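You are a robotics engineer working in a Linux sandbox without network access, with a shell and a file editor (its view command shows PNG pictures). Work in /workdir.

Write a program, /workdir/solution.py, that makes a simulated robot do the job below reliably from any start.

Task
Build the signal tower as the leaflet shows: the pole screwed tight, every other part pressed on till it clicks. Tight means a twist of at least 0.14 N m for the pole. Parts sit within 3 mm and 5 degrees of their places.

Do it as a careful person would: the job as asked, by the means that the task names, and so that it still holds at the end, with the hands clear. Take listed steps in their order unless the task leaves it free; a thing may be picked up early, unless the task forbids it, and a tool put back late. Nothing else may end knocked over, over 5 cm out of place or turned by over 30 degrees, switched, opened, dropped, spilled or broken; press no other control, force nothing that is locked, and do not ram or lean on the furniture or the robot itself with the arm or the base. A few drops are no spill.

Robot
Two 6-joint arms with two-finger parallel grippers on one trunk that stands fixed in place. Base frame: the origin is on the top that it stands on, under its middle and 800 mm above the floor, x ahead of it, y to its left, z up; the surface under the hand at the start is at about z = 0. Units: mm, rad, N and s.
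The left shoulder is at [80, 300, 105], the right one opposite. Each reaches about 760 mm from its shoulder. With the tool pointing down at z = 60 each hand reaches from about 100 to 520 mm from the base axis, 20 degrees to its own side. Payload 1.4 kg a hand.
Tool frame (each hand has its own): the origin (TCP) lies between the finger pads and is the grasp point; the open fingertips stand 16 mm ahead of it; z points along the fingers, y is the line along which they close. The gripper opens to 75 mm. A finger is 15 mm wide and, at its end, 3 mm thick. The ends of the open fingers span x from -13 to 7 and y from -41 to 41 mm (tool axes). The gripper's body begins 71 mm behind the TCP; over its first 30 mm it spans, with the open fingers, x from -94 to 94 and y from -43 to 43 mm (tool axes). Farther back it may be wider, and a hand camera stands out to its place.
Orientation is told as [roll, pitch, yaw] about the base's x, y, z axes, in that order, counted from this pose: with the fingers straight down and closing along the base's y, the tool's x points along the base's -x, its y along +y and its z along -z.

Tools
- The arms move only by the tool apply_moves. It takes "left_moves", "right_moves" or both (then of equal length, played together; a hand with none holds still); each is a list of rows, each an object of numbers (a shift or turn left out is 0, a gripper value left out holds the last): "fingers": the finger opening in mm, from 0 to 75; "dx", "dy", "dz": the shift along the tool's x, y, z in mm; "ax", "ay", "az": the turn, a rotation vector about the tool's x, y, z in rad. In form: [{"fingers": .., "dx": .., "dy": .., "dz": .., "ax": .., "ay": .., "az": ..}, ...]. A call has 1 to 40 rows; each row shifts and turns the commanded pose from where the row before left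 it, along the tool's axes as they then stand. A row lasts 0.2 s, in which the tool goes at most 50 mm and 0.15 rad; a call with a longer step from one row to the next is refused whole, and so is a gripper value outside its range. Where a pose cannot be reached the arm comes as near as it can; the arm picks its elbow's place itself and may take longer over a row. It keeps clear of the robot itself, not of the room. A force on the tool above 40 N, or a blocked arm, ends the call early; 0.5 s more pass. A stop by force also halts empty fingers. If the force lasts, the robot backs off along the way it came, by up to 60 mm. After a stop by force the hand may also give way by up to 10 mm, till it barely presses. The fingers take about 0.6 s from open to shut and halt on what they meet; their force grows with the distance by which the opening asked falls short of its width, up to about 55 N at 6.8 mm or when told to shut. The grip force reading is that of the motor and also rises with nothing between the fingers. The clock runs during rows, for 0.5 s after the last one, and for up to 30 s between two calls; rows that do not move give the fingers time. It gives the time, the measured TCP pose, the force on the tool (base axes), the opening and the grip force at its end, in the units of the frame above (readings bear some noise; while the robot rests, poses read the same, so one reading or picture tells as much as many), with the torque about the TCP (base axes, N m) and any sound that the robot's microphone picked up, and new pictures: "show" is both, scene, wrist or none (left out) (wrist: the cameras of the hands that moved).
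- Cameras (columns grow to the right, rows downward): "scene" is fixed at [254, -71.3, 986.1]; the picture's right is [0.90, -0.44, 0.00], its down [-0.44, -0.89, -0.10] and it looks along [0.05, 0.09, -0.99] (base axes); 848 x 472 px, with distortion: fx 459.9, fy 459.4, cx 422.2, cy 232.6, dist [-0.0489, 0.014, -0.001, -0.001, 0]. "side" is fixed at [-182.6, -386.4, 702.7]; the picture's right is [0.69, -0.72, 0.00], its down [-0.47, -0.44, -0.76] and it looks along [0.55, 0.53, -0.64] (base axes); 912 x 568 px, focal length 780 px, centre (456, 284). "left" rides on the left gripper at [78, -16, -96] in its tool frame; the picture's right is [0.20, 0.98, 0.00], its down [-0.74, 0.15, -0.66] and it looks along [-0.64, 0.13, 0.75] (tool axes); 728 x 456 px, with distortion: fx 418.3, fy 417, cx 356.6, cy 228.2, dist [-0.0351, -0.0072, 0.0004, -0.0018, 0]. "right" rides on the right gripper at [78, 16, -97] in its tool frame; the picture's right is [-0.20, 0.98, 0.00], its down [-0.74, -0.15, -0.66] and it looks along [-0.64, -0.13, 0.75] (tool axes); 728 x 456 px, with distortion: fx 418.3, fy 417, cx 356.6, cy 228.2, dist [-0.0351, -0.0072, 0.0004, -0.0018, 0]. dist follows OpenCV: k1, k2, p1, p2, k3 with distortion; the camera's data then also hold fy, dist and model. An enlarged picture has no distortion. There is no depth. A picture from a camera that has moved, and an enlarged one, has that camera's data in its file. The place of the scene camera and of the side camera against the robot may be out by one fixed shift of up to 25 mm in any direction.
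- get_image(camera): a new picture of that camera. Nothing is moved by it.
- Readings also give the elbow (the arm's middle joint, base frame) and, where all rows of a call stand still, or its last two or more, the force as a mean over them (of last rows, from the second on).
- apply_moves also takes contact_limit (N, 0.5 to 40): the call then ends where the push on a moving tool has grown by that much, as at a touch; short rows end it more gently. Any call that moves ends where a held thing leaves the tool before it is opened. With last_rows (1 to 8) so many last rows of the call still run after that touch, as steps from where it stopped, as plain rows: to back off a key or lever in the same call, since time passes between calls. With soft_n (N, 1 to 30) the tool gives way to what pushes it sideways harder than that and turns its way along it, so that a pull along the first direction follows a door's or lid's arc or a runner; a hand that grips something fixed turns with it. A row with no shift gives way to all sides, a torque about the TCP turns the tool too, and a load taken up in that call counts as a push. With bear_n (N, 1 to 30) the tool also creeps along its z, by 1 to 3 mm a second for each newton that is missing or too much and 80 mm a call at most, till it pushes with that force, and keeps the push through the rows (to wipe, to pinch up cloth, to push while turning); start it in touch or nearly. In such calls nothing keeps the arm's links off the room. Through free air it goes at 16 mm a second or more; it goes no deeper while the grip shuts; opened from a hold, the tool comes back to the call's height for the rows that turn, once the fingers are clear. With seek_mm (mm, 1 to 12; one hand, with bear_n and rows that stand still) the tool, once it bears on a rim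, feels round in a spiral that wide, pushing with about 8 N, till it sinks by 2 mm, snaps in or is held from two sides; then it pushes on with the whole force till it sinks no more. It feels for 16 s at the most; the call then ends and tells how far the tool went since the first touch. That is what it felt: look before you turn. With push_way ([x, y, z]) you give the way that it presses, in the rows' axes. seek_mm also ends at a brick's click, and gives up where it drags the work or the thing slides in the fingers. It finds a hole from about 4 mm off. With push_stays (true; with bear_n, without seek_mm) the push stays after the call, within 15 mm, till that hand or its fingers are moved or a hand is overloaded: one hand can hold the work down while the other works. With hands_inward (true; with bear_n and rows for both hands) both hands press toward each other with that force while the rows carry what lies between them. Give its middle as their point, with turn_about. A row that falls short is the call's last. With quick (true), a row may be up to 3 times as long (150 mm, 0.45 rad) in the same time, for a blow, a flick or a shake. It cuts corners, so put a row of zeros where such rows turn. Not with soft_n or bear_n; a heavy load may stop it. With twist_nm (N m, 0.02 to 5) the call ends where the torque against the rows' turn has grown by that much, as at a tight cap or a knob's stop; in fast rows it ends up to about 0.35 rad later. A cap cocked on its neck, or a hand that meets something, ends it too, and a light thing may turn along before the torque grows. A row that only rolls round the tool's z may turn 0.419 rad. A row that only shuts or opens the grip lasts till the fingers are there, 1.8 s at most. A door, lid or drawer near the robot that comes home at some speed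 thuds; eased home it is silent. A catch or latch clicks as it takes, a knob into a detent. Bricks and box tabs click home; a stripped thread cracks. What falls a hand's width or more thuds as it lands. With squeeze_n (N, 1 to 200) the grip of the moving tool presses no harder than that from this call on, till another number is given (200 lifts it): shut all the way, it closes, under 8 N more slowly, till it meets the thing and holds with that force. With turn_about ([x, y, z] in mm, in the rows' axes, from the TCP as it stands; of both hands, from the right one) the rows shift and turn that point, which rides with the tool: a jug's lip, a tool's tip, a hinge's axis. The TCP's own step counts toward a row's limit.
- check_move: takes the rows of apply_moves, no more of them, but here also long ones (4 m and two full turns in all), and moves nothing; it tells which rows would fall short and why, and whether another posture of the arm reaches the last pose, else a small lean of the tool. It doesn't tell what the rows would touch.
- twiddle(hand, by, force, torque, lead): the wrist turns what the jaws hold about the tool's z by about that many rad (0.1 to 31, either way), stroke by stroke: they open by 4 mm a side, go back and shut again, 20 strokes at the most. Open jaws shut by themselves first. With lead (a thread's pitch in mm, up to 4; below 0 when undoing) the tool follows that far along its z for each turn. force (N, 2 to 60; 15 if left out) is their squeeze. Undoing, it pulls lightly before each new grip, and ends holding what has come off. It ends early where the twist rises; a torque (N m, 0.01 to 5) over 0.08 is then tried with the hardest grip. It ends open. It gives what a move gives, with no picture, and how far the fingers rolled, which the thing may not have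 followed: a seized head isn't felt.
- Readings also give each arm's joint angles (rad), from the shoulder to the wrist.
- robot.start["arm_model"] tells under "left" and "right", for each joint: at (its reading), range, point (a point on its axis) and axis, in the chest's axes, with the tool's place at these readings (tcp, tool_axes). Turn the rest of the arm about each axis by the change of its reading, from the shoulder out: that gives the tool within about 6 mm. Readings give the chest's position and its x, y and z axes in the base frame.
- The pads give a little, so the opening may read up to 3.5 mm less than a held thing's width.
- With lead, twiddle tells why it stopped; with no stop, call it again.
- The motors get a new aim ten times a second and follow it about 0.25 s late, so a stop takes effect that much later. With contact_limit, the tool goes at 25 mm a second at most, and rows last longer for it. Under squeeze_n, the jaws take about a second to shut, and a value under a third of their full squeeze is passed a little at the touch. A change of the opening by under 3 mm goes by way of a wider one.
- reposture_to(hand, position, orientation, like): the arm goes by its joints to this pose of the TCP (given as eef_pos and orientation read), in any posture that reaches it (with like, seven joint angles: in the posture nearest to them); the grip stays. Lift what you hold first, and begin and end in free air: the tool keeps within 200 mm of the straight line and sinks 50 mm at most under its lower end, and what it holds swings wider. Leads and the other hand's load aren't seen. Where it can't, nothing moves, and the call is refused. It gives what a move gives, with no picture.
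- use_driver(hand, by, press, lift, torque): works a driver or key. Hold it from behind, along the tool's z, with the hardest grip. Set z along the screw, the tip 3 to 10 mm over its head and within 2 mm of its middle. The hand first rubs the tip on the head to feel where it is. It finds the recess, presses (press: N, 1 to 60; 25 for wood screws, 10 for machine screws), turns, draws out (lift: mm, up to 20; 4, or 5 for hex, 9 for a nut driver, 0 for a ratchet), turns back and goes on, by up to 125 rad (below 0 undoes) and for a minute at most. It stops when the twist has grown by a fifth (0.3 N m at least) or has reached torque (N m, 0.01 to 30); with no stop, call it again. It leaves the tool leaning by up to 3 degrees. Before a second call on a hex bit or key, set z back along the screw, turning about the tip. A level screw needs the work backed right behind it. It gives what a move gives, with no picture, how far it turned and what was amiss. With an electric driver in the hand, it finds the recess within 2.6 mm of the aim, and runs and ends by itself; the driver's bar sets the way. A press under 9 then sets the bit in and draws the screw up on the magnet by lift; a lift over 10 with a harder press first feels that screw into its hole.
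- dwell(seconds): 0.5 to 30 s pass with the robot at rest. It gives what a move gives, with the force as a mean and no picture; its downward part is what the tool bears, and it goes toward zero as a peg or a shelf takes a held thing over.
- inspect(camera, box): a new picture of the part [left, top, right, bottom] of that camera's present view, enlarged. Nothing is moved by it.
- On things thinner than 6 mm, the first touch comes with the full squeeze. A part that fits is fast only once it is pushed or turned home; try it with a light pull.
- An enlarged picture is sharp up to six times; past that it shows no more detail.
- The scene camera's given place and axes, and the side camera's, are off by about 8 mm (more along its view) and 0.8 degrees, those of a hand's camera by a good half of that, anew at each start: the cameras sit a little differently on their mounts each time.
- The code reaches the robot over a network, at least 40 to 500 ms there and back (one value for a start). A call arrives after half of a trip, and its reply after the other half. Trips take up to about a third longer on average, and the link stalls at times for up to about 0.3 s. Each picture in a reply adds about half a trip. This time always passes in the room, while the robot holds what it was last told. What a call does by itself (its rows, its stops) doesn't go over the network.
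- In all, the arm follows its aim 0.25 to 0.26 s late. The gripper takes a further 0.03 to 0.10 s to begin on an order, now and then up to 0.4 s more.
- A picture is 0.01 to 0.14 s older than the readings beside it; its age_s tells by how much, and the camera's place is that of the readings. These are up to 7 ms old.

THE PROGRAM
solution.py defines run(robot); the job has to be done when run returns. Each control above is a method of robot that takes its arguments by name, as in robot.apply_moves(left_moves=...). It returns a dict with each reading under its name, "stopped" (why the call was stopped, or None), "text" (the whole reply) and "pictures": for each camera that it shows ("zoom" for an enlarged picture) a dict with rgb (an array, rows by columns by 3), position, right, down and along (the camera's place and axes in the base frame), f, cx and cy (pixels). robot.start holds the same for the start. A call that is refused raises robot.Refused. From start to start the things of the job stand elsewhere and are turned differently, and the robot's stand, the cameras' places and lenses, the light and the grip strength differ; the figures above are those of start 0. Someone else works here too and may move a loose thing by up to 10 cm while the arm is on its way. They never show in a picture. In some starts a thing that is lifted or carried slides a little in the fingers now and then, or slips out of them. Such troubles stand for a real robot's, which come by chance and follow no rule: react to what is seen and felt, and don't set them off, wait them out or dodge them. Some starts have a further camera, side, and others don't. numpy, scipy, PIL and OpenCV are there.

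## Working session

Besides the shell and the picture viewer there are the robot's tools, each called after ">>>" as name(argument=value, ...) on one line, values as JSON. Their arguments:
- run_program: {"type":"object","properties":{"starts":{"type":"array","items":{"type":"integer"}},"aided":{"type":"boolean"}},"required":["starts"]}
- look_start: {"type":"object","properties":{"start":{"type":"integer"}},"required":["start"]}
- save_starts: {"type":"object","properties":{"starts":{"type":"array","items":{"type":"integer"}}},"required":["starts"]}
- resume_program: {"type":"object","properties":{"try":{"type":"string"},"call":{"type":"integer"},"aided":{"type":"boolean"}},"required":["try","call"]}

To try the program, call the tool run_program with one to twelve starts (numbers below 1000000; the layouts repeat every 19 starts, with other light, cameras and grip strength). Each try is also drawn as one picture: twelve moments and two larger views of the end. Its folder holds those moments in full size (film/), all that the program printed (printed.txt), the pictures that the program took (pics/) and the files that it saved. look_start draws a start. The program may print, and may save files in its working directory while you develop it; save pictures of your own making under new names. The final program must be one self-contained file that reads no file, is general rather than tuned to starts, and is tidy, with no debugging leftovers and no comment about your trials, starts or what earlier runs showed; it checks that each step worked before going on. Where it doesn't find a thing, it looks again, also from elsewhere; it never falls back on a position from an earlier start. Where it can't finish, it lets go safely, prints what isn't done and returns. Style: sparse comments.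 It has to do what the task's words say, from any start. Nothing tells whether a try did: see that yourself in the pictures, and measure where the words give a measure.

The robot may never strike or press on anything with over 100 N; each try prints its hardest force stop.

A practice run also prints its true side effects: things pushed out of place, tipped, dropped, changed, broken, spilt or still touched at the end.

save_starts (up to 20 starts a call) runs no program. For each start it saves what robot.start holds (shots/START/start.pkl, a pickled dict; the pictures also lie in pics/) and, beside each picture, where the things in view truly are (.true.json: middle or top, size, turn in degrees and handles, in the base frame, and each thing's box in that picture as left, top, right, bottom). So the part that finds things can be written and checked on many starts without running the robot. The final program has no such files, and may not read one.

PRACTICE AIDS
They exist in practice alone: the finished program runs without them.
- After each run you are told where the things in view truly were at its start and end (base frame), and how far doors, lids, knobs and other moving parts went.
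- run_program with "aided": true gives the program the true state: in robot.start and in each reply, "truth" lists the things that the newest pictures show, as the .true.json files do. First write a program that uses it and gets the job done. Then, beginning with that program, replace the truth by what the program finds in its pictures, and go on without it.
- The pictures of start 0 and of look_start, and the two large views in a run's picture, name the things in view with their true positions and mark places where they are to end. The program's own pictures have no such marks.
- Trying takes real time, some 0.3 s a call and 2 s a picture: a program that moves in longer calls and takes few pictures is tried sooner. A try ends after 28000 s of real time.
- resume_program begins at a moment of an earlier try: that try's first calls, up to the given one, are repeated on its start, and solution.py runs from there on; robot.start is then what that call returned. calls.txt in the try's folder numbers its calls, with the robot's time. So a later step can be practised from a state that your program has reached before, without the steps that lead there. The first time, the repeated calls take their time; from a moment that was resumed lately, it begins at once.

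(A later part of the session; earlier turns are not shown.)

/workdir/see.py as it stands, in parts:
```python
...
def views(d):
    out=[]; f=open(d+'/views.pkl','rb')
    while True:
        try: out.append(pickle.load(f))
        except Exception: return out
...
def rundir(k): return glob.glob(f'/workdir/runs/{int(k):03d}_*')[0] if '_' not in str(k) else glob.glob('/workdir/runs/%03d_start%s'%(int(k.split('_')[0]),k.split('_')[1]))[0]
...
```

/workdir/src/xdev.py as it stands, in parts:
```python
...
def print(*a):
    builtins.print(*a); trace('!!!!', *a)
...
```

```bash
cd /workdir; cat src/g_build.py
```

```text
# ---------------------------------------------------------------- the job

POLE_UNSCREWED, TIGHT_TWIST = 5.3, .2
PRESSES = (5, 9, 13, 18)
# By how much a held part's place on the tower lies nearer to the hand's camera, and higher, than it looks.
SIGHT_BIAS = {POLE: (1.5, 0), TERMINAL: (2., 1.3), LAMP: (.1, 0), LENS: (1.6, 0), COVER: (-1.3, -1.5)}
HOPS = np.vstack([np.zeros(3), 2.7 * heading(np.radians([0, 180, 60, 240, 120, 300])), 5 * heading(np.arange(10) * 1.9), np.zeros(3)])


class Builder:
    def __init__(self, robot):
        self.robot = robot
        self.arms = [Arm(robot, "left"), Arm(robot, "right")]
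        self.world = World(self.arms)
        self.on_tower, self.upset, self.turned, self.mountings = False, False, 0., 0
        self.setbacks, self.tried_grasps, self.tried_sights = 0, [], []

    def go(self, arm, q, fingers=None):
        """To a posture through free air, with the other arm out of the way."""
        self.make_way(arm)
        arm.play(route(self.world, arm, q), fingers)
        arm.synchronise()

    def make_way(self, for_arm=None):
        """Parks the other arm, or both; the higher one goes first."""
        for arm in sorted(self.arms, key=lambda arm: -arm.pose()[0][2]):
            if arm is not for_arm and not arm.is_parked():
                arm.play(route(self.world, arm, arm.parked + arm.offsets))
                arm.synchronise()

    def survey(self):
        self.make_way()
        self.world.update(top_view(self.robot), [part for part in STACK if part not in self.world.built])
        if BASE not in self.world.leads:
            raise Setback("the foot is not in sight")

    # ------------------------------------------------------------ calibration

    def calibrate(self):
        """Both hands look at the foot from many sides; that shows how their true poses differ from the read ones."""
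        world = self.world
        self.survey()
        before = world.leads[BASE][1].p
        sightings, tips = zip(*map(self.tour, self.arms))
        foot, miss = calibrate(self.arms, sum(sightings, []), tips)
        self.survey()
        if miss > 7 or length(world.leads[BASE][1].p - before) > 4:
            for arm in self.arms:
                arm.adjust(0 * ARM_SPREAD)
            raise Setback("the foot was moved")
        world.foot = foot
        world.register(before, foot)

    def tour(self, arm, count=7):
        """Gives an arm's sightings of the foot, and where its camera sees the fingertips."""
        foot = Pose(self.world.foot, UP)
        postures, sights = viewpoints(self.world, arm, foot.at(10), (250, 310, 380))
        postures = postures[sights[:, 2] < -.5]
        if len(postures) < 2 * count:
            raise Setback("the foot can't be looked at")
        spread = postures * [3, 2, 2, 1.5, 1.3, .7]
        chosen = [self.setbacks * 7 % len(spread) if self.setbacks else length(spread - spread.mean(0)).argmin()]
        while len(chosen) < count + 4:
            chosen.append(length(spread[:, None] - spread[chosen]).min(1).argmax())
        sightings, views = [], []
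        while chosen and len(sightings) < count:
            self.go(arm, postures[chosen.pop(abs(postures[chosen[:count - len(sightings)]] - arm.q).max(1).argmin())], 75)
            views.append(arm.look())
            score, pose = refind(views[-1], BASE, foot, 85, (-20, -10, 0, 10, 20), reach=4)
            if score > .4:
                view = arm.look(pose.at(10), 72)
                screws = find_screws(view, fit(view, FOOT, pose))
                sightings += [(arm, arm.read, *screws)] if screws else []
        if len(sightings) < count - 2:
            raise Setback("the foot is not where it was")
        return sightings, find_tips(views, *arm.mount, 75.)

    # ------------------------------------------------------------ finding and taking a part

    def look_around_tower(self, arm, at=None, half=None, without=None):
        """A picture in which the parts of the tower, all but one, are known to hide what is behind them."""
        view = arm.look(at, half)
        view.blockers += [solid(part.shape, self.world.seat(part)) for part in self.world.built[1:] if part is not without]
        return view

    def inspect(self, part, guess):
        """Looks at a part closely, from up to three sides. Gives its pose, or None if it isn't there."""
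        shape, views, poses = part.shape, [], []
        for _ in range(3):
            middle, options = guess.at(shape.height / 2), []
            for arm in self.arms:
                q, sight = viewpoints(self.world, arm, middle, (190, 230, 290), part)
                cost = (2 * abs(sight[:, 2] + .78) + 4 * ramp(abs(sight @ guess.axis), .3 if guess.tilt > 60 else .78, 1)
                        + length(arm.pose(q)[0] - middle) / 100 + .3 * length(q[:, 4:]) + .5 * length(q - arm.q)
                        + sum(5 * ramp(sight @ other, .75, 1) for other in self.tried_sights[-4:]))
                options += [(c, arm, posture) for c, posture in zip(cost, q)]
            if not options:
                return None
            _, arm, q = min(options, key=lambda option: option[0])
            self.go(arm, q, 75)
            view = self.look_around_tower(arm, middle, shape.radius + 40, part)
            views.append(view)
            self.tried_sights.append(unit(middle - view.t))
            poses += search_close(view, part, guess)
            ranked = sorted(((score + .03 * pose.axis[2], pose) for score, pose in (compare(views, part, p) for p in poses)), key=lambda r: -r[0])
            best, guess = ranked[0]
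            rival = max([score for score, pose in ranked if degrees_between(pose.axis, guess.axis) > 12], default=0)
            if best < .35:
                return None
            if best > .78 - .08 * len(views) and best - rival > .07 and abs(self.tried_sights[-1] @ guess.axis) < .9:
                break
        return guess if best > .45 else None

    def sweep(self, part):
        """Looks over the table with the hands' cameras, first where the tower hides it from above."""
        world, half = self.world, part.shape.height / 2
        spots = [world.foot + [20, 90, 0], world.foot + [20, -90, 0], *np.transpose(grid((400., 220.), (500, 280, 60, -160, -380), [0]))]
        for spot in spots:
            options = [(sight[2] + .1 * length(q - arm.q), arm, q) for arm in self.arms
                       for q, sight in zip(*viewpoints(world, arm, spot, (300, 380)))]
            if options:
                _, arm, q = min(options, key=lambda option: option[0])
                self.go(arm, q, 75)
                for score, guess in search_all(self.look_around_tower(arm), part, thorough=True)[:1]:
                    pose = score > .35 and world.gap(guess.at(half), part) > -10 and self.inspect(part, guess)
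                    if pose:
                        return pose

    def locate(self, part):
        world, half = self.world, part.shape.height / 2
        if self.on_tower:
            self.on_tower = False
            pose = self.inspect(part, Pose(world.seat(part).at(4), UP))
            if pose:
                return pose
        _, lead = world.leads.get(part, (0, None))
        pose = lead and self.inspect(part, Pose(world.real(lead.p), lead.axis))
        if pose:
            world.register(lead.at(half), pose.at(half))
            return pose
        world.leads.pop(part, None)
        world.misses.append((part, lead.at(half) if lead else np.zeros(3)))
        pose = sum(missed is part for missed, _ in world.misses) % 3 == 0 and self.sweep(part)
        if not pose:
            raise Setback("it is not in sight")
        return pose

    def can_grasp(self, arm, part, q):
        """Asks the robot about a grasp, with some play toward the arm's base, and about the lift after it."""
        p, R = arm.pose(q)
        before, *others = arm.joints(p + np.array([-BACK_OFF * R[:, 2], 0 * p, 5 * unit(arm.chain.base - p), 30 * UP]), R)
        self.make_way(arm)
        arm.grip = wide(part)
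        return arm.allows(route(self.world, arm, before) + [q for q in others if arm.room(q) > 0])

    def approach(self, arm, part, pose, q):
        """Stops short of a grasp and gives the part's pose as seen from there."""
        shape, (p, R) = part.shape, arm.pose(q)
        self.go(arm, arm.joints(p - BACK_OFF * R[:, 2], R), wide(part))
        view = arm.look(pose.at(shape.height / 2), shape.height / 2 + shape.radius + 8)
        score, found = refind(view, part, pose, 10, prior=pose, spread=(4, 4, 2), tilt_spread=2.)
        if score < .68:
            other_score, other = refind(view, part, pose, 16, (-8, 0, 8), tip=True, prior=pose, spread=(8, 8, 8), tilt_spread=10.)
            if other_score > score + .03:
                score, found = other_score, other
        if score < .45 or likeness(view, part, found) < .3:
            raise Setback("it is no longer there")
        return found

    def pick(self, arm, part, found, hold, R):
        shape = part.shape
        p = found.p - R @ hold.p
        arm.glide(p - 25 * R[:, 2], R, 3., step=12.)
        if arm.glide(p, R, 2.) > 6 or (p - arm.pose()[0]) @ R[:, 2] > 3.5:
            raise Setback("the fingers met something")
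        arm.fingers(0, squeeze_n=200)
        arm.fingers(0)
        if not arm.grips(shape):
            raise Setback("the grasp missed")
        arm.held = part, found.within(*arm.pose())
        self.world.leads.pop(part, None)
        self.back_off(arm)
        self.check_hold(arm)

    def check_hold(self, arm):
        """Measures how the part sits in the fingers now."""
        (part, hold), (p, R), opening = arm.held, arm.pose(), arm.opening
        shape, half = part.shape, part.shape.height / 2
        if not arm.grips(shape):
            raise Setback("it slipped out")
        view = arm.look(p + R @ hold.at(half), half + shape.radius + 12)
        view.t, view.R, view.blockers = (view.t - p) @ R, R.T @ view.R, [lambda X: in_fingers(X, opening, 1.)]
        arm.held = part, find_hold(view, part, hold)

    def let_go(self, arm, opening):
        arm.fingers(opening)
        arm.held = None
        self.back_off(arm)

    def back_off(self, arm):
        """Up with a load, else back along the fingers; failing that, any other way between them."""
        p, R = arm.pose()
        ways = R @ np.array([[0, 0, -1], [0, 0, -.5], [-.5, 0, -.6], [.5, 0, -.6]]).T
        for shift in [40 * UP] * bool(arm.held) + [*BACK_OFF * ways.T, 40 * UP]:
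            way = arm.led(p + shift, R, 12.)
            if arm.room(way).min() > -.02 and arm.allows(way):
                return arm.glide(p + shift, R, step=12.)

    def put_down(self, arm, poses):
        part, hold = arm.held
        cost, q, pose = min(((*best_grasps(self.world, arm, part, pose, hold), pose) for pose in poses), key=lambda o: o[0][0])
        if cost[0] > HOPELESS:
            raise Setback("there is no place to put it down")
        p, R = arm.pose(q[0])
        self.go(arm, arm.joints(p + 30 * UP, R))
        arm.glide(p - UP, R, step=4.)
        self.let_go(arm, wide(part))
        return pose

    def fetch(self, part):
        """Takes a part so that it can go on the tower, if need be by putting it down the right way round first."""
        self.survey()
        pose, self.mountings = self.locate(part), 0
        for _ in range(10):
            arm, hold, q, staging = plan_grasp(self.world, self.arms, part, pose, self.tried_grasps)
            self.tried_grasps.append(q)
            if not self.can_grasp(arm, part, q):
                self.tried_grasps.append(q)
                continue
            planned, pose = pose, self.approach(arm, part, pose, q)
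            if degrees_between(planned.axis, pose.axis) > 6:
                self.tried_grasps.pop()
                continue
            R = turn_between(planned.axis, pose.axis) @ arm.pose(q)[1]
            if not arm.allows(arm.led(pose.p - R @ hold.p, R, 12.)):
                continue
            self.pick(arm, part, pose, hold, R)
            self.tried_grasps.pop()
            if staging is None:
                return arm
            self.tried_sights = []
            pose = self.inspect(part, self.put_down(arm, [staging]))
            if pose is None:
                raise Setback("it rolled away")
        raise Setback("it can't be turned the right way round")

    # ------------------------------------------------------------ putting a part on

    def sight_tower(self, arm, p, R):
        """From near a tool pose: measures where the tower stands, by its topmost wide part. Gives how far off that was."""
        world = self.world
        anchor = [part for part in world.built if part.shape.radius > 20][-1]
        seat, above = world.seat(anchor), world.tower()[world.built.index(anchor) + 1:]

        def blockers(q):
            held = [(arm.held[0].shape, arm.held[1].out_of(*arm.pose(q)))] if arm.held else []
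            return [solid(*thing, 2.) for thing in above + held]

        def share_seen(q):
            eye = arm.eye(q)
            eye.blockers += blockers(q)
            return eye.share_seen(anchor.shape, seat)

        along, across, up, tip = grid((0, -30, 30, -60, 60, -90, 90), (0, -40, 40), (0, 20), (0, -.25, .25, -.5, .5))
        shifts = np.c_[along, across, up] @ [unit(np.cross(R[:, 1], UP)), R[:, 1], UP]
        postures, costs = arm.joints(p + shifts, R @ about(1, tip)), length(shifts) / 250 + abs(tip)
        fine = arm.room(postures) > .02
        fine[fine] = np.min(clearance(world, arm, postures[fine], arm.opening if arm.held else arm.grip), (0, 2)) > 3
        best = -np.inf, postures[0]
        for n in np.flatnonzero(fine)[costs[fine].argsort()]:
            if .7 - costs[n] > best[0]:
                best = max(best, (min(share_seen(postures[n]), .7) - costs[n], postures[n]), key=lambda option: option[0])
        self.go(arm, best[1])
        if arm.held:
            self.check_hold(arm)
        view = arm.look(seat.at(anchor.shape.height / 2), anchor.shape.radius + 25)
        view.blockers += blockers(arm.q)
        score, pose = refind(view, anchor, seat, 20, prior=seat, spread=(15, 15, 1.5), tilt_spread=.5)
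        if score < .45:
            raise Setback("the tower is not where it was")
        off = pose.at(anchor.shape.height / 2) - seat.at(anchor.shape.height / 2)
        world.foot = world.foot + off * [1, 1, 0]
        return off

    def mount(self, arm):
        """Sets the held part on the tower and presses until it clicks; the pole is only set on its stud."""
        world, (part, hold) = self.world, arm.held
        cost, q = mounting_costs(world, arm, part, hold, 5.)
        self.on_tower, self.mountings = True, self.mountings + 1
        if cost[0] > HOPELESS / 2:
            raise Setback("it sits badly in the fingers")
        (p, R), rise = arm.pose(q[0]), rise_over_tower(world, part)
        off = self.sight_tower(arm, p + (rise + 20) * UP, R)
        hold, rest, (nearer, higher) = arm.held[1], POLE_UNSCREWED * (part.shape is POLE), SIGHT_BIAS[part.shape]
        R = turn_between(R @ hold.axis, UP) @ R
        p = world.seat(part).at(rest + off[2] / 2 + higher) - R @ hold.p + nearer * heading(bearing(R @ arm.mount[0]))
        arm.latched = False
        arm.glide(p + (rise - rest + 12) * UP, R, 3., step=12.)
        try:
            self.feel_home(arm, part, p, R, rise_over_tower(world, part, LAMP) - rest)
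        except Setback:
            if not arm.latched:
                raise
        world.built.append(part)
        arm.play([arm.q])
        self.let_go(arm, wide(part))
        if not (self.stands(part, rest, arm) and (arm.latched or part.shape is POLE)):
            world.built.pop()
            raise Setback("it came off again")
        self.on_tower, self.turned = False, 0.

    def feel_home(self, arm, part, p, R, entry):
        """Lowers the part to the tool pose p, R. Where it lands on a rim, which is entry mm higher, it hops to a spot nearby."""
        for hop in HOPS @ about(2, bearing(np.cross(R[:, 1], UP))).T:
            arm.glide(p + hop + (entry + 4) * UP, R)
            arm.glide(p + hop, R, step=4.)
            for force in PRESSES:
                if arm.latched:
                    return
                here = arm.pose()[0]
                arm.play([arm.loaded(arm.joints(np.r_[here[:2], p[2]], R), self.world.seat(part).p, -force * UP)], step=12.)
                height = arm.pose()[0][2] - p[2]
                if arm.latched or (part.shape is POLE and abs(height) < entry / 2):
                    return
                if not -6 < height < entry + 7:
                    raise Setback("it stops at a wrong height")
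                if force == PRESSES[0]:
                    hardest = np.interp(height - entry / 2, [0, 2], [PRESSES[-1], 0]) * (part.shape is not POLE)
                if force >= hardest:
                    break
        raise Setback("it doesn't go in")

    def stands(self, part, rest, arm=None):
        """Whether a part is seen on the tower; an arm that has just let it go looks first."""
        half, seat = part.shape.height / 2, Pose(self.world.seat(part).at(rest), UP)
        view = arm and arm.look(seat.at(half), half + part.shape.radius + 5)
        if view and refind(view, part, seat, 4, prior=seat, spread=(3, 3, 3), tilt_spread=1.5)[0] > .5:
            return True
        pose = self.inspect(part, seat)
        return pose is not None and length(pose.at(half) - seat.at(half)) < 12 and pose.tilt < 10

    def stroke(self, arm, way, at):
        """Goes round the pole from way[at] to the first posture, grips, and turns. Gives where it ended, and the twists."""
        arm.play(way[at::-1])
        arm.synchronise()
        arm.glide(*arm.pose(way[0]), 2.)
        arm.fingers(0, squeeze_n=34 if self.turned < 4 * 360 else 50)
        arm.fingers(0)
        if not arm.grips(POLE):
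            raise Setback("the fingers missed the pole")
        pressing, twists = [arm.loaded(q, self.world.seat(STACK[0]).p, -4 * UP) for q in way], []
        for at in range(2, len(way), 2):
            arm.play(pressing[at - 1:at + 1])
            twists.append(arm.reply[arm.name + "_moment"][2])
            if tight(twists):
                break
        arm.play([arm.q])
        arm.fingers(wide(STACK[0]))
        return at, twists

    def screw(self):
        """Turns the pole stroke by stroke. The squeeze is such that the fingers slip before the thread could strip."""
        world, pole = self.world, STACK[0]
        if self.setbacks and pole in world.built:
            self.survey()
            if not self.stands(pole, POLE_UNSCREWED / 2):
                world.built.remove(pole)
        self.add(pole)
        arm, p, R = plan_strokes(world, self.arms, Pose(world.seat(pole).at(POLE_UNSCREWED / 2), UP))
        at = middle = len(p) // 2
        arm.grip = wide(pole)
        p = p + self.sight_tower(arm, p[at] - BACK_OFF * R[at, :, 2], R[at]) * [1, 1, 0]
        arm.glide(p[at] - BACK_OFF * R[at, :, 2], R[at], step=12.)
        arm.glide(p[at], R[at], 2.)
        way, twists, limit = arm.joints(p, R), [], self.turned + 5 * 360
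        while not tight(twists) and self.turned < limit:
            at, twists = self.stroke(arm, way, at)
            self.turned += at * STROKE_STEP
        crossed = self.turned < 1.5 * 360
        while crossed and self.turned > -90:
            back, _ = self.stroke(arm, way[::-1], len(way) - 1 - at)
            at, self.turned = len(way) - 1 - back, self.turned - back * STROKE_STEP
        arm.play(way[np.linspace(at, middle, abs(at - middle) + 1).round().astype(int)])
        self.back_off(arm)
        if crossed or not tight(twists):
            raise Setback("the thread has not caught")

    # ------------------------------------------------------------ the whole job

    def recover(self):
        """After a setback: opens hands that hold nothing, and brings the arms into free air."""
        for arm in self.arms:
            if arm.held:
                arm.fingers(0)
                if arm.held[0] in self.world.built or not arm.grips(arm.held[0].shape):
                    arm.held = None
            if not arm.is_parked():
                if not arm.held:
                    arm.fingers(min(75, max(arm.grip, arm.opening + 15)))
                self.back_off(arm)

    def empty_hands(self):
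        for arm in self.arms:
            if arm.held:
                self.put_down(arm, stagings(self.world, arm.held[0]))
                self.on_tower = False

    def add(self, part):
        """A part that is still in hand gets a second try; after that it is put down and taken anew."""
        if part not in self.world.built:
            if self.mountings != 1:
                self.empty_hands()
            self.mount(next((arm for arm in self.arms if arm.held), None) or self.fetch(part))

    def stand_clear(self):
        self.empty_hands()
        self.make_way()

    def persist(self, name, step, tries):
        self.tried_grasps, self.tried_sights = [], []
        for self.setbacks in range(tries):
            try:
                if self.upset:
                    self.upset = False
                    self.recover()
                step()
                return True
            except (Setback, self.robot.Refused) as setback:
                print(f"{name}: {setback}")
                self.upset = True
        return False

    def build(self):
        steps = [("finding the foot", self.calibrate, 4)]
        steps += [(f"putting on the {part.name}", lambda part=part: self.add(part), 10) for part in STACK]
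        steps.insert(2, ("screwing the pole tight", self.screw, 6))
        while steps and self.persist(*steps[0]):
            steps.pop(0)
        self.persist("standing clear", self.stand_clear, 3)
        print("Not done: " + ", ".join(name for name, _, _ in steps) if steps else "The tower is built.")


def tight(twists):
    """The twist readings bear the joints' friction, so it takes several high ones in a row."""
    high = [twist > TIGHT_TWIST for twist in twists[-3:]]
    return high == [True] * 3 or (high[-2:] == [True] * 2 and twists[-1] > 1.35 * TIGHT_TWIST)


def run(robot):
    Builder(robot).build()
```

```bash
cd /workdir; cat src/xdev.py src/ydrop.py; cat see.py; cat an_plan3.py
```

```text
# ======== development hooks
import builtins, pickle, time, traceback, sys
np.set_printoptions(precision=1, suppress=True, linewidth=200)
_T = {}; _LOG = []; _B = []; _N = [0]
def trace(*a):
    with open('trace.txt', 'a') as f: builtins.print(*a, file=f)
def print(*a):
    builtins.print(*a); trace('!!!!', *a)
class _Count:
    def __init__(s, robot): s.r = robot; s.start = robot.start; s.Refused = robot.Refused
    def __getattr__(s, k):
        def f(**kw):
            _N[0] += 1; r = getattr(s.r, k)(**kw)
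            for t in r.get('truth') or []: _T[t['name']] = t
            return r
        return f
def _caller(n=2):
    f = sys._getframe(n); out = []
    while f and len(out) < 2:
        if f.f_code.co_name not in ('glide', 'fingers', 'go', 'wrapped', '<genexpr>', '<lambda>', '<listcomp>'): out.append(f.f_code.co_name)
        f = f.f_back
    return '<'.join(out)
def _wrap(owner, name, after):
    old = owner[name] if isinstance(owner, dict) else getattr(owner, name)
    def wrapped(*a, **k):
        out = None; t = time.process_time()
        try:
            out = old(*a, **k); return out
        finally:
            try: after(out, time.process_time() - t, *a, **k)
            except Exception: trace(traceback.format_exc())
    owner.__setitem__(name, wrapped) if isinstance(owner, dict) else setattr(owner, name, wrapped)
def _played(out, t, a, *r, **k):
    r = a.reply; h = a.name; p, R = a.pose()
    more = [l for l in r['text'].split('\n') if l and not l.startswith(('left_', 'right_', 'time_s', 'chest', 'left joints', 'right joints', 'truth', 'head'))]
    trace(f"  #{_N[0]} {r['time_s']:.0f}s {h[0]} {_caller(3)}", p, 'lag', np.round(1000 * (a.aim - a.read)).astype(int), 'F', r[h + '_wrist_force'], 'Mz', r[h + '_moment'][2], 'op', r[h + '_opening'], r[h + '_gripper_force'], r['stopped'] or '', more or '')
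_wrap(Arm, 'play', _played)
_V = []
def _keep(v, tag):
    v.n = len(_V); _V.append(0); v.marks = []
    pickle.dump((tag, dict(rgb=cv2.imencode('.png', v.rgb)[1], f=v.f[0], fy=v.f[1], cx=v.c[0], cy=v.c[1]), v.t, v.R, v.extra), open('views.pkl', 'ab'))
def _looked(v, t, a, *r, **k):
    v.extra = dict(arm=a.name, q=a.q, read=a.read, pose=a.pose(), opening=a.opening, held=a.held and (a.held[0].name, a.held[1].p, a.held[1].axis), call=_N[0]); _keep(v, _caller(3))
_wrap(Arm, 'look', _looked)
def _topped(v, t, *a, **k): v.extra = dict(call=_N[0], truth=dict(_T)); _keep(v, 'top')
_wrap(globals(), 'top_view', _topped)
def _truth(part):
    t = _T.get({'foot': 'tower foot'}.get(part.name, part.name.replace(' lamp', ' plug-in lamp')))
    return t and (np.array(t['centre']), t['tilt'])
def _mark(v, shape, pose):
    if hasattr(v, 'n'): pickle.dump((v.n, [k for k, s in globals().items() if s is shape and k.isupper()][0], pose.p, pose.axis), open('marks.pkl', 'ab'))
def _refound(out, t, v, part, pose, *a, **k):
    _mark(v, part.shape, out[1]); trace(f'    view {v.n} refind {part.name} {t:.1f}s', out[1].p - pose.p, f'turned {degrees_between(out[1].axis, pose.axis):.1f} edges {out[0]:.2f} like {likeness(v, part, out[1]):.2f}')
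_wrap(globals(), 'refind', _refound)
_P = [0]
def _polished(out, t, *a, **k): _P[0] = out[0]
_wrap(globals(), 'polish', _polished)
def _searched(out, t, v, part, *a, **k):
    if out and k.get('close'): _mark(v, part.shape, out[0][1]); trace(f'    view {v.n} search {part.name} {t:.1f}s', [(round(float(s), 2), round(float(p.tilt))) for s, p in out[:5]])
_wrap(globals(), 'search', _searched)
def _updated(out, t, w, v, parts):
    trace(f'  survey view {v.n} {t:.0f}s foot', w.foot, 'leaflet', w.leaflet[0], 'gain', np.round(w.gain, 3))
    for part, (s, pose) in w.leads.items(): _mark(v, part.shape, pose)
    trace('    ', ' | '.join(f'{part.name} {s:.2f} {w.real(pose.at(part.shape.height / 2))[:2].round().astype(int)} {pose.tilt:.0f}' for part, (s, pose) in w.leads.items()))
_wrap(World, 'update', _updated)
def _inspected(out, t, b, part, guess):
    trace('  inspect', part.name, out and (out.at(part.shape.height / 2), round(out.tilt), out.at(part.shape.height / 2) - guess.at(part.shape.height / 2)), 'truth', _truth(part))
_wrap(Builder, 'inspect', _inspected)
def _slant(h): return round(float(np.degrees(np.arctan2(h.axis[0], -h.axis[2]))), 1)
def _allowed(out, t, a, st):
    if not out: trace('    refused', _caller(3))
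_wrap(Arm, 'allows', _allowed)
def _planned(out, t, w, arms, part, pose, failed):
    if out:
        arm, hold, q, st = out; trace(f'  plan {part.name} {t:.1f}s', arm.name, 'slant', _slant(hold), hold.p, 'q', np.degrees(q).round(), 'pick', best_grasps(w, arm, part, pose, hold)[0], 'mount', mounting_costs(w, arm, part, hold)[0], st and ('staging', st.p, st.axis))
_wrap(globals(), 'plan_grasp', _planned)
_oldhold = Builder.check_hold
def check_hold(b, arm):
    part, h0 = arm.held; _oldhold(b, arm); h1 = arm.held[1]
    trace(f'    view {len(_V) - 1} hold', h1.at(part.shape.height / 2) - h0.at(part.shape.height / 2), 'slant', _slant(h0), '->', _slant(h1), 'y', h1.p[1].round(1), f'edges {_P[0]:.2f}')
    P = h1.out_of(*arm.pose()); pickle.dump((len(_V) - 1, [k for k, s in globals().items() if s is part.shape and k.isupper()][0], P.p, P.axis), open('marks.pkl', 'ab'))
Builder.check_hold = check_hold
def _calibrated(out, t, arms, sight, tips):
    trace(f'  calibrated {t:.1f}s foot', out[0], 'truth', _truth(BASE), 'n', len(sight), 'worst', round(out[1], 1))
    for a in arms: trace('    ', a.name, np.degrees(a.offsets), a.mount_error[:3], np.degrees(a.mount_error[3:]), round(a.zoom, 3))
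_wrap(globals(), 'calibrate', _calibrated)
_oldfeel = Builder.feel_home
def feel_home(b, arm, part, p, R, entry):
    n = _N[0]; trace('  target', p, 'entry', entry)
    try: _oldfeel(b, arm, part, p, R, entry)
    finally:
        d = arm.pose()[0] - p; L = about(2, bearing(np.cross(R[:, 1], UP)))
        trace('  HOME', part.name, arm.name, 'calls', _N[0] - n, 'latched', arm.latched, 'off', d @ L, 'slant', _slant(arm.held[1]), 'q', np.degrees(arm.q).round())
Builder.feel_home = feel_home
def _stroked(out, t, *a):
    if out: trace('  strokes', out[0].name, 7.5 * (len(out[1]) - 1), 'deg, lean', degrees_between(-out[2][0][:, 2], UP).round())
_wrap(globals(), 'plan_strokes', _stroked)
_run = run
def run(robot):
    t = time.time()
    try: _run(_Count(robot))
    except Exception: trace(traceback.format_exc()); raise
    finally: trace('END calls', _N[0], 'cpu', round(time.process_time()), 'real', round(time.time() - t))


_oldgo = Builder.go
_D = {}
def go(b, arm, q, fingers=None):
    rng = _D.setdefault('rng', np.random.default_rng(int(1000 * abs(sum(b.robot.start['left_eef_pos']) + sum(b.robot.start['right_wrist_force'])))))
    if arm.held and arm.held[0] not in _D:
        _D[arm.held[0]] = 1
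        if rng.random() < .45:
            b.make_way(arm)
            path = arm.aims(route(b.world, arm, q), 40.); k = int(len(path) * rng.uniform(-.2, 1))
            if k > 1: arm.play(path[1:k] + arm.offsets)
            arm.fingers(arm.opening + 8); arm.fingers(0)
            raise Setback(f'TEST DROP at {arm.pose()[0].round()}')
    _oldgo(b, arm, q, fingers)
Builder.go = go
# usage: see.py RUNDIR n1 n2 ... [-c cols] [-z scale]  -> v/see.png
import sys; from lib import *
def views(d):
    out=[]; f=open(d+'/views.pkl','rb')
    while True:
        try: out.append(pickle.load(f))
        except Exception: return out
def marks(d):
    out={}; f=open(d+'/marks.pkl','rb')
    while True:
        try: n,s,p,a=pickle.load(f); out.setdefault(n,[]).append((globals()[s],Pose(p,a)))
        except Exception: return out
def getview(rec):
    tag,pic,t,R,extra=rec; pic=dict(pic); pic['rgb']=cv2.imdecode(pic['rgb'],1); v=View(pic,t,R); v.extra=extra; v.tag=tag
    if 'pose' in extra:
        (p,Rt),o=extra['pose'],extra['opening']; v.blockers=[lambda X: in_fingers((X-p)@Rt,o,1.5)]
    return v
def rundir(k): return glob.glob(f'/workdir/runs/{int(k):03d}_*')[0] if '_' not in str(k) else glob.glob('/workdir/runs/%03d_start%s'%(int(k.split('_')[0]),k.split('_')[1]))[0]
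if __name__=='__main__':
    a=sys.argv[1:]; cols,z,plain=2,1.,False
    if '-c' in a: i=a.index('-c'); cols=int(a[i+1]); del a[i:i+2]
    if '-z' in a: i=a.index('-z'); z=float(a[i+1]); del a[i:i+2]
    if '-p' in a: a.remove('-p'); plain=True
    ims=[]
    for x in a:
        if x.startswith('r'): d=rundir(x[1:]); V,M=views(d),marks(d); name=x; continue
        n=int(x); v=getview(V[n]); im=v.rgb.copy()
        for sh,pose in ([] if plain else M.get(n,[])): draw(v,sh,pose,im)
        cv2.putText(im,f'{name} {n} {v.tag}',(4,18),0,.6,(255,0,255),2); ims.append(im)
    sheet(ims,cols,'/workdir/v/see.png',z)
from off import *
import re
def calibrated(k):
    d=rundir(k); w,arms,V=offline(d); t=open(d+'/trace.txt').read(); t=t[t.index('calibrated'):]
    for a in arms: a.adjust(np.r_[np.radians(np.array(re.search(a.name+r' \[([^\]]*)\]',t).group(1).split(),float)),np.zeros(10)])
    foot=np.array(re.search(r'foot \[([^\]]*)\]',t).group(1).split(),float); w.register(w.leads[BASE][1].p,foot); w.foot=foot
    return w,arms,V
if __name__=='__main__':
  for k,names in [a.split(':') for a in sys.argv[1:]]:
    w,arms,V=calibrated(k); print(k,'foot',w.foot.round())
    for n in names.split(','):
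        part=STACK[int(n)]; w.built=[BASE]+STACK[:int(n)]
        if part in w.leads:
            pose=w.leads[part][1]; half=part.shape.height/2
            if pose.tilt>70:
                ax=unit(pose.axis*[1,1,0]); m=pose.at(half); on=w.away(m[None])[0][1][0]<0; m[2]=part.shape.radius+12*on; pose=Pose(m-half*ax,ax)
            show_plan(w,arms,part,Pose(w.real(pose.p),pose.axis))
```

```bash
cd /workdir; ls runs/030_start52; cat runs/030_start52/printed.txt | tail -30; grep -n '!!!!\|plan\|inspect\|HOME' runs/030_start52/trace.txt | sed -E 's/ +/ /g' | cut -c1-200 | tail -22; tail -45 runs/030_start52/trace.txt | sed -E 's/ +/ /g' | cut -c1-200
```

```text
calls.txt
film
film.png
marks.pkl
pics
printed.txt
solution.py
trace.txt
views.pkl
    ~~~~^^
  File "solution.py", line 1627, in <lambda>
    steps += [(f"putting on the {part.name}", lambda part=part: self.add(part), 10) for part in STACK]
                                                                ~~~~~~~~^^^^^^
  File "solution.py", line 1605, in add
    self.mount(next((arm for arm in self.arms if arm.held), None) or self.fetch(part))
                                                                     ~~~~~~~~~~^^^^^^
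  File "solution.py", line 1415, in fetch
    pose, self.mountings = self.locate(part), 0
                           ~~~~~~~~~~~^^^^^^
  File "solution.py", line 1325, in locate
    pose = self.inspect(part, Pose(world.seat(part).at(4), UP))
  File "solution.py", line 1672, in wrapped
    out = old(*a, **k); return out
  File "solution.py", line 1297, in inspect
    ranked = sorted(((score + .03 * pose.axis[2], pose) for score, pose in (compare(views, part, p) for p in poses)), key=lambda r: -r[0])
  File "solution.py", line 1297, in <genexpr>
    ranked = sorted(((score + .03 * pose.axis[2], pose) for score, pose in (compare(views, part, p) for p in poses)), key=lambda r: -r[0])
                                                                           ^^^^^^^^^^^^^^^^^^^^^^^^^^^^^^^^^^^^^^^^
  File "solution.py", line 1297, in <genexpr>
    ranked = sorted(((score + .03 * pose.axis[2], pose) for score, pose in (compare(views, part, p) for p in poses)), key=lambda r: -r[0])
                                                                            ~~~~~~~^^^^^^^^^^^^^^^^
  File "solution.py", line 561, in compare
    fits = [max((fit(view, part.shape, start, spread=(8, 8, 8), tilt_spread=.5) for start in (pose, slide(view, part, [pose], 10)[0][1])),
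                                                                                                    ~~~~~^^^^^^^^^^^^^^^^^^^^^^^^
  File "solution.py", line 438, in slide
    patch = np.dstack([cv2.warpAffine(layer, np.c_[np.eye(2), -corner], (int(2 * (m + pad) / zoom),) * 2)
                       ~~~~~~~~~~~~~~^^^^^^^^^^^^^^^^^^^^^^^^^^^^^^^^^^^^^^^^^^^^^^^^^^^^^^^^^^^^^^^^^^^^
cv2.error: OpenCV(4.12.0) /io/opencv/modules/core/src/alloc.cpp:73: error: (-4:Insufficient memory) Failed to allocate 57444229152 bytes in function 'OutOfMemoryError'

709: #875 1692s l make_way<inspect [ 65.7 619. 228.4] lag [ 0 -3 6 -11 11 -1] F [0.5, 0.9, 1.1] Mz 0.02 op 75.0 0.2 
710: #877 1699s r inspect<locate [ 317.4 -117.8 91.7] lag [ 1 13 4 -1 8 9] F [0.3, -0.2, -0.4] Mz -0.01 op 74.8 0.1 
713: inspect red lens (array([285.1, -76.9, 24.2]), 178, array([-8.5, 1.5, -7. ])) truth (array([282., -78., 24.]), 180)
714: plan red lens 4.4s right slant -140.0 [12.8 0. -6.1] q [ 71. 5. 136. 32. -38. 99.] pick [2.7] mount [inf] ('staging', array([400. , 36. , 24.5]), array([0., 1., 0.]))
728: #898 1751s r make_way<inspect [ 58.9 -612.9 223.4] lag [-3 -7 6 -7 -9 -6] F [-0.9, -0.6, 0.9] Mz 0.02 op 64.0 0.0 
729: #900 1757s l inspect<fetch [377. 72.2 93.9] lag [ -4 15 -14 9 5 -1] F [-0.7, 1.2, -0.5] Mz 0.01 op 75.0 0.1 
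732: #903 1772s l inspect<fetch [401.1 69. 102.2] lag [-2 11 3 -2 -5 9] F [-1.0, -0.2, 0.3] Mz -0.01 op 75.0 0.0 
735: inspect red lens (array([394.9, 62.5, 27.4]), 90, array([-5.1, 2.5, 2.9])) truth (array([391., 60., 25.]), 90)
736: plan red lens 0.8s left slant -60.0 [19.9 0. 16.5] q [-19. 21. 112. 36. -28. 113.] pick [2.1] mount [0.8] None
757: HOME red lens left calls 3 latched True off [ 0.2 -1.1 -0.2] slant -60.0 q [-53. -23. 120. 23. 3. 2.]
765: #942 1844s l inspect<locate [197.6 175.3 95.9] lag [-3 3 17 -1 7 -5] F [0.8, -0.1, -0.3] Mz 0.01 op 75.3 0.0 
768: #945 1855s l inspect<locate [204. 158.3 87.4] lag [ 2 5 -9 4 2 8] F [-0.8, 1.0, 0.2] Mz -0.04 op 75.3 0.0 
771: #948 1872s l inspect<locate [231.5 193.9 89.3] lag [ -1 -2 15 -9 -10 -2] F [0.5, -0.2, 0.3] Mz 0.03 op 75.3 0.0 
774: inspect top cover (array([208. , 172.2, 20.8]), 3, array([ 1.7, 4.2, -0.7])) truth (array([206., 172., 21.]), 0)
775: plan top cover 2.1s right slant -40.0 [10. 0. 21.1] q [ 73. 23. 103. 13. -1. -6.] pick [0.] mount [0.2] None
789:!!!! putting on the top cover: TEST DROP at [218. 175. 80.]
796: #980 1954s r inspect<locate [280.8 -45.2 284.3] lag [ 1 4 -5 12 12 -1] F [-1.1, -0.8, -1.8] Mz 0.0 op 75.0 0.0 
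799: #983 1967s r make_way<inspect [ 60. -610.9 222.1] lag [ -9 -3 0 -11 -1 7] F [-0.2, -1.0, 0.5] Mz 0.02 op 75.0 0.0 
800: #985 1971s l inspect<locate [414.9 427.9 285.2] lag [-11 3 1 -2 -3 8] F [0.7, -0.2, -0.8] Mz 0.03 op 75.3 0.1 
803: inspect top cover None truth (array([208., 173., 21.]), 0)
827: pose = self.inspect(part, Pose(world.seat(part).at(4), UP))
830: File "solution.py", line 1297, in inspect
 inspect top cover None truth (array([208., 173., 21.]), 0)
Traceback (most recent call last):
 File "solution.py", line 1745, in run
 try: _run(_Count(robot))
 ~~~~^^^^^^^^^^^^^^^
 File "solution.py", line 1642, in run
 Builder(robot).build()
 ~~~~~~~~~~~~~~~~~~~~^^
 File "solution.py", line 1629, in build
 while steps and self.persist(*steps[0]):
 ~~~~~~~~~~~~^^^^^^^^^^^
 File "solution.py", line 1618, in persist
 step()
 ~~~~^^
 File "solution.py", line 1627, in <lambda>
 steps += [(f"putting on the {part.name}", lambda part=part: self.add(part), 10) for part in STACK]
 ~~~~~~~~^^^^^^
 File "solution.py", line 1605, in add
 self.mount(next((arm for arm in self.arms if arm.held), None) or self.fetch(part))
 ~~~~~~~~~~^^^^^^
 File "solution.py", line 1415, in fetch
 pose, self.mountings = self.locate(part), 0
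 ~~~~~~~~~~~^^^^^^
 File "solution.py", line 1325, in locate
 pose = self.inspect(part, Pose(world.seat(part).at(4), UP))
 File "solution.py", line 1672, in wrapped
 out = old(*a, **k); return out
 File "solution.py", line 1297, in inspect
 ranked = sorted(((score + .03 * pose.axis[2], pose) for score, pose in (compare(views, part, p) for p in poses)), key=lambda r: -r[0])
 File "solution.py", line 1297, in <genexpr>
 ranked = sorted(((score + .03 * pose.axis[2], pose) for score, pose in (compare(views, part, p) for p in poses)), key=lambda r: -r[0])
 ^^^^^^^^^^^^^^^^^^^^^^^^^^^^^^^^^^^^^^^^
 File "solution.py", line 1297, in <genexpr>
 ranked = sorted(((score + .03 * pose.axis[2], pose) for score, pose in (compare(views, part, p) for p in poses)), key=lambda r: -r[0])
 ~~~~~~~^^^^^^^^^^^^^^^^
 File "solution.py", line 561, in compare
 fits = [max((fit(view, part.shape, start, spread=(8, 8, 8), tilt_spread=.5) for start in (pose, slide(view, part, [pose], 10)[0][1])),
 ~~~~~^^^^^^^^^^^^^^^^^^^^^^^^
 File "solution.py", line 438, in slide
 patch = np.dstack([cv2.warpAffine(layer, np.c_[np.eye(2), -corner], (int(2 * (m + pad) / zoom),) * 2)
 ~~~~~~~~~~~~~~^^^^^^^^^^^^^^^^^^^^^^^^^^^^^^^^^^^^^^^^^^^^^^^^^^^^^^^^^^^^^^^^^^^^
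cv2.error: OpenCV(4.12.0) /io/opencv/modules/core/src/alloc.cpp:73: error: (-4:Insufficient memory) Failed to allocate 57444229152 bytes in function 'OutOfMemoryError'


END calls 987 cpu 713 real 3320
```

```bash
cd /workdir; sed -n 775,803p runs/030_start52/trace.txt | sed -E 's/ +/ /g' | cut -c1-200; export OMP_NUM_THREADS=1 OPENBLAS_NUM_THREADS=1; python - <<'E'
from see import *
V=views(rundir('30_52')); print(len(V), [ (i,v[0]) for i,v in list(enumerate(V))[-6:]])
E
```

```text
 plan top cover 2.1s right slant -40.0 [10. 0. 21.1] q [ 73. 23. 103. 13. -1. -6.] pick [0.] mount [0.2] None
 #951 1901s l make_way<can_grasp [ 66.1 617.6 221.3] lag [ 5 -1 -19 0 6 6] F [0.1, 0.0, 0.2] Mz -0.06 op 75.3 0.1 
 #954 1909s r approach<fetch [193.1 135.3 84.9] lag [ -8 7 20 -16 12 8] F [-0.7, -0.1, 1.1] Mz 0.0 op 64.0 0.1 
 view 158 refind top cover 0.9s [6.8 1.2 2.5] turned 0.6 edges 0.35 like 0.27
 view 158 refind top cover 1.9s [11.5 7.4 5.5] turned 2.4 edges 0.71 like 0.71
 #958 1915s r pick<fetch [210.8 160. 60.1] lag [ -5 13 -17 14 -9 9] F [-0.7, -1.3, 0.2] Mz 0.0 op 64.0 0.0 
 #959 1916s r pick<fetch [217.4 173.4 41.1] lag [ -3 14 -15 -11 -4 7] F [-0.5, -0.5, 1.2] Mz 0.0 op 64.0 0.1 
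 #960 1918s r pick<fetch [218.3 174.9 41.1] lag [ -4 10 -11 -8 0 5] F [-1.8, -0.5, 0.0] Mz -0.03 op 48.4 54.5 
 #961 1920s r pick<fetch [218.4 175. 41.2] lag [ -4 10 -10 -9 0 5] F [-0.5, -1.4, -0.1] Mz -0.04 op 48.4 55.4 
 #963 1921s r back_off<pick [218.6 174.1 77.4] lag [ 2 -14 -18 14 -3 -1] F [-0.1, -0.4, -0.2] Mz -0.04 op 48.4 55.0 
 view 159 refind top cover 0.4s [-1.2 -0.1 -0.2] turned 0.1 edges 0.73 like 0.72
 view 159 hold [-1.2 -1. -0.1] slant -40.2 -> -40.3 y -0.1 edges 0.73
 #965 1924s r sight_tower<mount [218.1 175.1 78.8] lag [ -1 -14 -14 12 0 -1] F [0.0, -0.4, -0.4] Mz 0.04 op 56.6 0.1 
 #966 1926s r sight_tower<mount [218.4 174.5 80. ] lag [ 0 -13 -10 5 0 -1] F [-0.1, -0.3, -0.7] Mz 0.0 op 0.0 42.3 
!!!! putting on the top cover: TEST DROP at [218. 175. 80.]
 #967 1927s r recover<persist [218.4 174.6 80.2] lag [ 0 -13 -9 4 0 -1] F [1.2, 0.5, -0.7] Mz 0.01 op 0.0 42.2 
 #968 1929s r recover<persist [218.4 174.7 80.3] lag [ 1 -12 -10 6 -4 -3] F [0.1, 0.4, -0.7] Mz -0.01 op 15.2 0.1 
 #970 1931s r back_off<recover [205.3 141.7 120.2] lag [ 6 -12 7 11 -10 -8] F [1.0, 1.9, -0.1] Mz 0.03 op 15.2 0.0 
 #971 1938s r make_way<survey [ 58.2 -611.4 223.9] lag [ -6 -2 4 -10 5 6] F [0.4, -0.1, -0.3] Mz 0.0 op 15.2 0.0 
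 survey view 160 7s foot [283.6 13.9 0. ] leaflet [491. 22. 0.] gain (1.008+0.018j)
 foot 0.86 [277 16] 0 | top cover 0.98 [209 173] 26
 #980 1954s r inspect<locate [280.8 -45.2 284.3] lag [ 1 4 -5 12 12 -1] F [-1.1, -0.8, -1.8] Mz 0.0 op 75.0 0.0 
 view 161 search top cover 3.2s [(0.76, 90), (0.69, 90), (0.68, 91), (0.67, 90), (0.55, 90)]
 view 161 refind top cover 2.0s [ 28.2 -23.8 4.3] turned 10.3 edges 0.19 like 0.13
 #983 1967s r make_way<inspect [ 60. -610.9 222.1] lag [ -9 -3 0 -11 -1 7] F [-0.2, -1.0, 0.5] Mz 0.02 op 75.0 0.0 
 #985 1971s l inspect<locate [414.9 427.9 285.2] lag [-11 3 1 -2 -3 8] F [0.7, -0.2, -0.8] Mz 0.03 op 75.3 0.1 
 view 162 search top cover 5.1s [(0.28, 43), (0.26, 17), (0.22, 32), (0.19, 48), (0.19, 24)]
 view 162 refind top cover 2.4s [-10.2 13.1 -24.2] turned 38.3 edges 0.16 like 0.16
 inspect top cover None truth (array([208., 173., 21.]), 0)
163 [(157, 'look_around_tower<inspect'), (158, 'approach<fetch'), (159, 'check_hold<check_hold'), (160, 'top'), (161, 'look_around_tower<inspect'), (162, 'look_around_tower<inspect')]
```

```bash
cd /workdir; grep -n '!!!!\|plan\|inspect \|HOME\|survey' runs/030_start41/trace.txt | grep -v '#' | sed -E 's/ +/ /g' | cut -c1-220 | tail -60
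```

```text
420: plan yellow lens 1.1s left slant -30.0 [11.5 0. 24.9] q [-39. 31. 90. 29. 1. 1.] pick [0.] mount [0.] None
439: HOME yellow lens left calls 2 latched True off [0.4 0.9 1. ] slant -30.4 q [-57. 1. 94. 55. 1. 2.]
445: survey view 90 3s foot [256.2 -1.2 0. ] leaflet [481. -4. 0.] gain (1.014-0.002j)
450: inspect red lamp (array([282.8, 307.4, 6.7]), 89, array([ 1.9, 10. , -8. ])) truth (array([281., 306., 8.]), 90)
451: plan red lamp 8.3s left slant 100.0 [-22.7 -0. 7.9] q [-14. 2. 131. 52. 10. -65.] pick [2.9] mount [inf] ('staging', array([392.2, 46.6, 8.4]), array([0.5, 0.9, 0. ]))
464:!!!! putting on the red lamp: TEST DROP at [392. 138. 101.]
469: survey view 94 4s foot [256.2 -1.2 0. ] leaflet [481. -4. 0.] gain (1.014-0.002j)
474: inspect red lamp (array([466.5, 136.5, 7.6]), 90, array([-0.8, 6.6, -7.8])) truth (array([464., 133., 8.]), 90)
475: plan red lamp 1.4s left slant 60.0 [-18.8 0. 23.5] q [-23. 21. 107. 22. 4. 7.] pick [5.2] mount [8.3] None
494: HOME red lamp left calls 3 latched True off [-0.1 0.4 -2.6] slant 61.0 q [-28. 1. 112. 54. -60. 105.]
500: survey view 101 3s foot [254.7 -0.7 0. ] leaflet [481. -4. 0.] gain (1.016-0.001j)
505: inspect red lens (array([ 350. , -222.5, 35.1]), 0, array([-12. , -1.2, 4.5])) truth (array([ 349., -221., 36.]), 0)
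506: plan red lens 1.0s right slant -30.0 [11.5 0. 24.9] q [ 14. -8. 135. 24. 0. 1.] pick [0.] mount [0.2] None
517:!!!! putting on the red lens: stopped in row 11 (right hand): the held thing left the tool; the commanded pose is now the measured one
522: survey view 105 5s foot [254.7 -0.7 0. ] leaflet [481. -4. 0.] gain (1.014-0.01j)
527: inspect red lens None truth (array([339., -19., 24.]), 180)
532: inspect red lens (array([341.8, -20.4, 25.3]), 178, array([ 6.9, -1.4, -5.8])) truth (array([339., -19., 24.]), 180)
533: plan red lens 6.0s left slant -140.0 [16.8 0. -6.1] q [-29. 43. 81. 64. -38. 79.] pick [0.7] mount [inf] ('staging', array([388. , 80.8, 24.5]), array([ 0.5, -0.9, 0. ]))
551: inspect red lens (array([394.2, 60.1, 25.3]), 90, array([-5.8, 0.1, 0.8])) truth (array([391., 59., 25.]), 90)
552: plan red lens 0.9s right slant -60.0 [19.9 0. 16.5] q [ 32. 45. 74. 57. 30. -98.] pick [0.5] mount [0.8] None
579: HOME red lens right calls 9 latched True off [-3.9 2.5 -0.2] slant -60.5 q [ 57. -25. 122. 23. -1. -1.]
585: survey view 116 3s foot [252.3 -3.4 0. ] leaflet [481. -4. 0.] gain (1.014-0.009j)
590: inspect top cover (array([330.4, 133.6, 16.1]), 2, array([ 5.3, 0.7, -7.7])) truth (array([325., 135., 21.]), 0)
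591: plan top cover 1.9s left slant -40.0 [10. 0. 21.1] q [-38. -9. 141. 11. 15. 17.] pick [0.1] mount [0.2] None
605:!!!! putting on the top cover: TEST DROP at [251. 92. 261.]
610: survey view 120 7s foot [252.3 -3.4 0. ] leaflet [481. -4. 0.] gain (1.013-0.011j)
615: inspect top cover None truth (array([218., 139., 21.]), 180)
627: inspect top cover (array([220.6, 141.2, 23. ]), 5, array([-3.6, 2.9, -0.4])) truth (array([218., 139., 21.]), 180)
628: plan top cover 2.2s right slant -40.0 [10. 0. 21.1] q [ 74. 19. 111. 8. -13. -9.] pick [0.] mount [0.2] None
699: HOME top cover right calls 54 latched False off [ 3. -0.3 10.7] slant -50.3 q [ 56. -17. 101. 44. -1. -1.]
700:!!!! putting on the top cover: it doesn't go in
806: HOME top cover right calls 97 latched False off [-1.1 -1.8 1.1] slant -41.9 q [56. -9. 89. 58. -1. -1.]
807:!!!! putting on the top cover: it doesn't go in
815: survey view 131 8s foot [258. -2.1 0. ] leaflet [481. -4. 0.] gain (1.013-0.012j)
820: inspect top cover (array([391.7, 49.4, 9.5]), 0, array([ 3.1, -0.8, -9.2])) truth (array([388., 49., 9.]), 180)
821: plan top cover 1.8s right slant -40.0 [10. 0. 21.1] q [ 41. 26. 102. 17. 19. 25.] pick [0.] mount [0.2] None
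894: HOME top cover right calls 54 latched False off [ 1.3 -0.4 6.2] slant -41.6 q [56. -7. 87. 57. -1. -1.]
895:!!!! putting on the top cover: it doesn't go in
959: HOME top cover right calls 54 latched False off [ 1.4 -0.7 6.3] slant -42.5 q [56. -9. 89. 55. -1. -1.]
960:!!!! putting on the top cover: it doesn't go in
968: survey view 139 6s foot [257.5 -2.5 0. ] leaflet [481. -4. 0.] gain (1.014-0.012j)
981: inspect top cover (array([395.5, 59.8, 9.8]), 1, array([ 2. , 0.6, -14.4])) truth (array([392., 59., 9.]), 179)
982: plan top cover 1.7s right slant -40.0 [10. 0. 21.1] q [41. 28. 99. 18. 21. 27.] pick [0.1] mount [0.2] None
1052: HOME top cover right calls 54 latched False off [1.9 0.2 6.3] slant -42.4 q [56. -8. 88. 56. -1. -1.]
1053:!!!! putting on the top cover: it doesn't go in
1116: HOME top cover right calls 54 latched False off [0.9 2.1 6.6] slant -43.2 q [57. -9. 90. 55. -1. -1.]
1117:!!!! putting on the top cover: it doesn't go in
1125: survey view 149 7s foot [257.7 -2.2 0. ] leaflet [481. -4. 0.] gain (1.014-0.011j)
1133: inspect top cover (array([394.6, 60.8, 9. ]), 0, array([ -1.1, 1.2, -14.7])) truth (array([392., 60., 9.]), 180)
1134: plan top cover 2.2s left slant -40.0 [10. 0. 21.1] q [-40. 12. 121. 9. 15. 19.] pick [0.] mount [0.2] None
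1204: HOME top cover left calls 54 latched False off [ 0.7 -0.8 7.1] slant -40.4 q [-57. -5. 84. 58. 1. 2.]
1205:!!!! putting on the top cover: it doesn't go in
1269: HOME top cover left calls 54 latched False off [ 2.5 -1. 7.3] slant -40.8 q [-57. -5. 85. 57. 1. 2.]
1270:!!!! putting on the top cover: it doesn't go in
1278: survey view 158 9s foot [257.5 0.4 0. ] leaflet [481. -4. 0.] gain (1.014-0.011j)
1287: inspect top cover (array([377.5, -61.5, 10.3]), 1, array([ -1. , -4.4, -12.8])) truth (array([374., -60., 9.]), 180)
1288: plan top cover 1.8s right slant -40.0 [10. 0. 21.1] q [ 39. 7. 128. 5. -8. -9.] pick [0.] mount [0.2] None
1359: HOME top cover right calls 54 latched False off [ 1.4 -0.4 5.6] slant -41.2 q [56. -8. 88. 58. -1. -1.]
1360:!!!! putting on the top cover: it doesn't go in
1368:!!!! Not done: putting on the top cover
```

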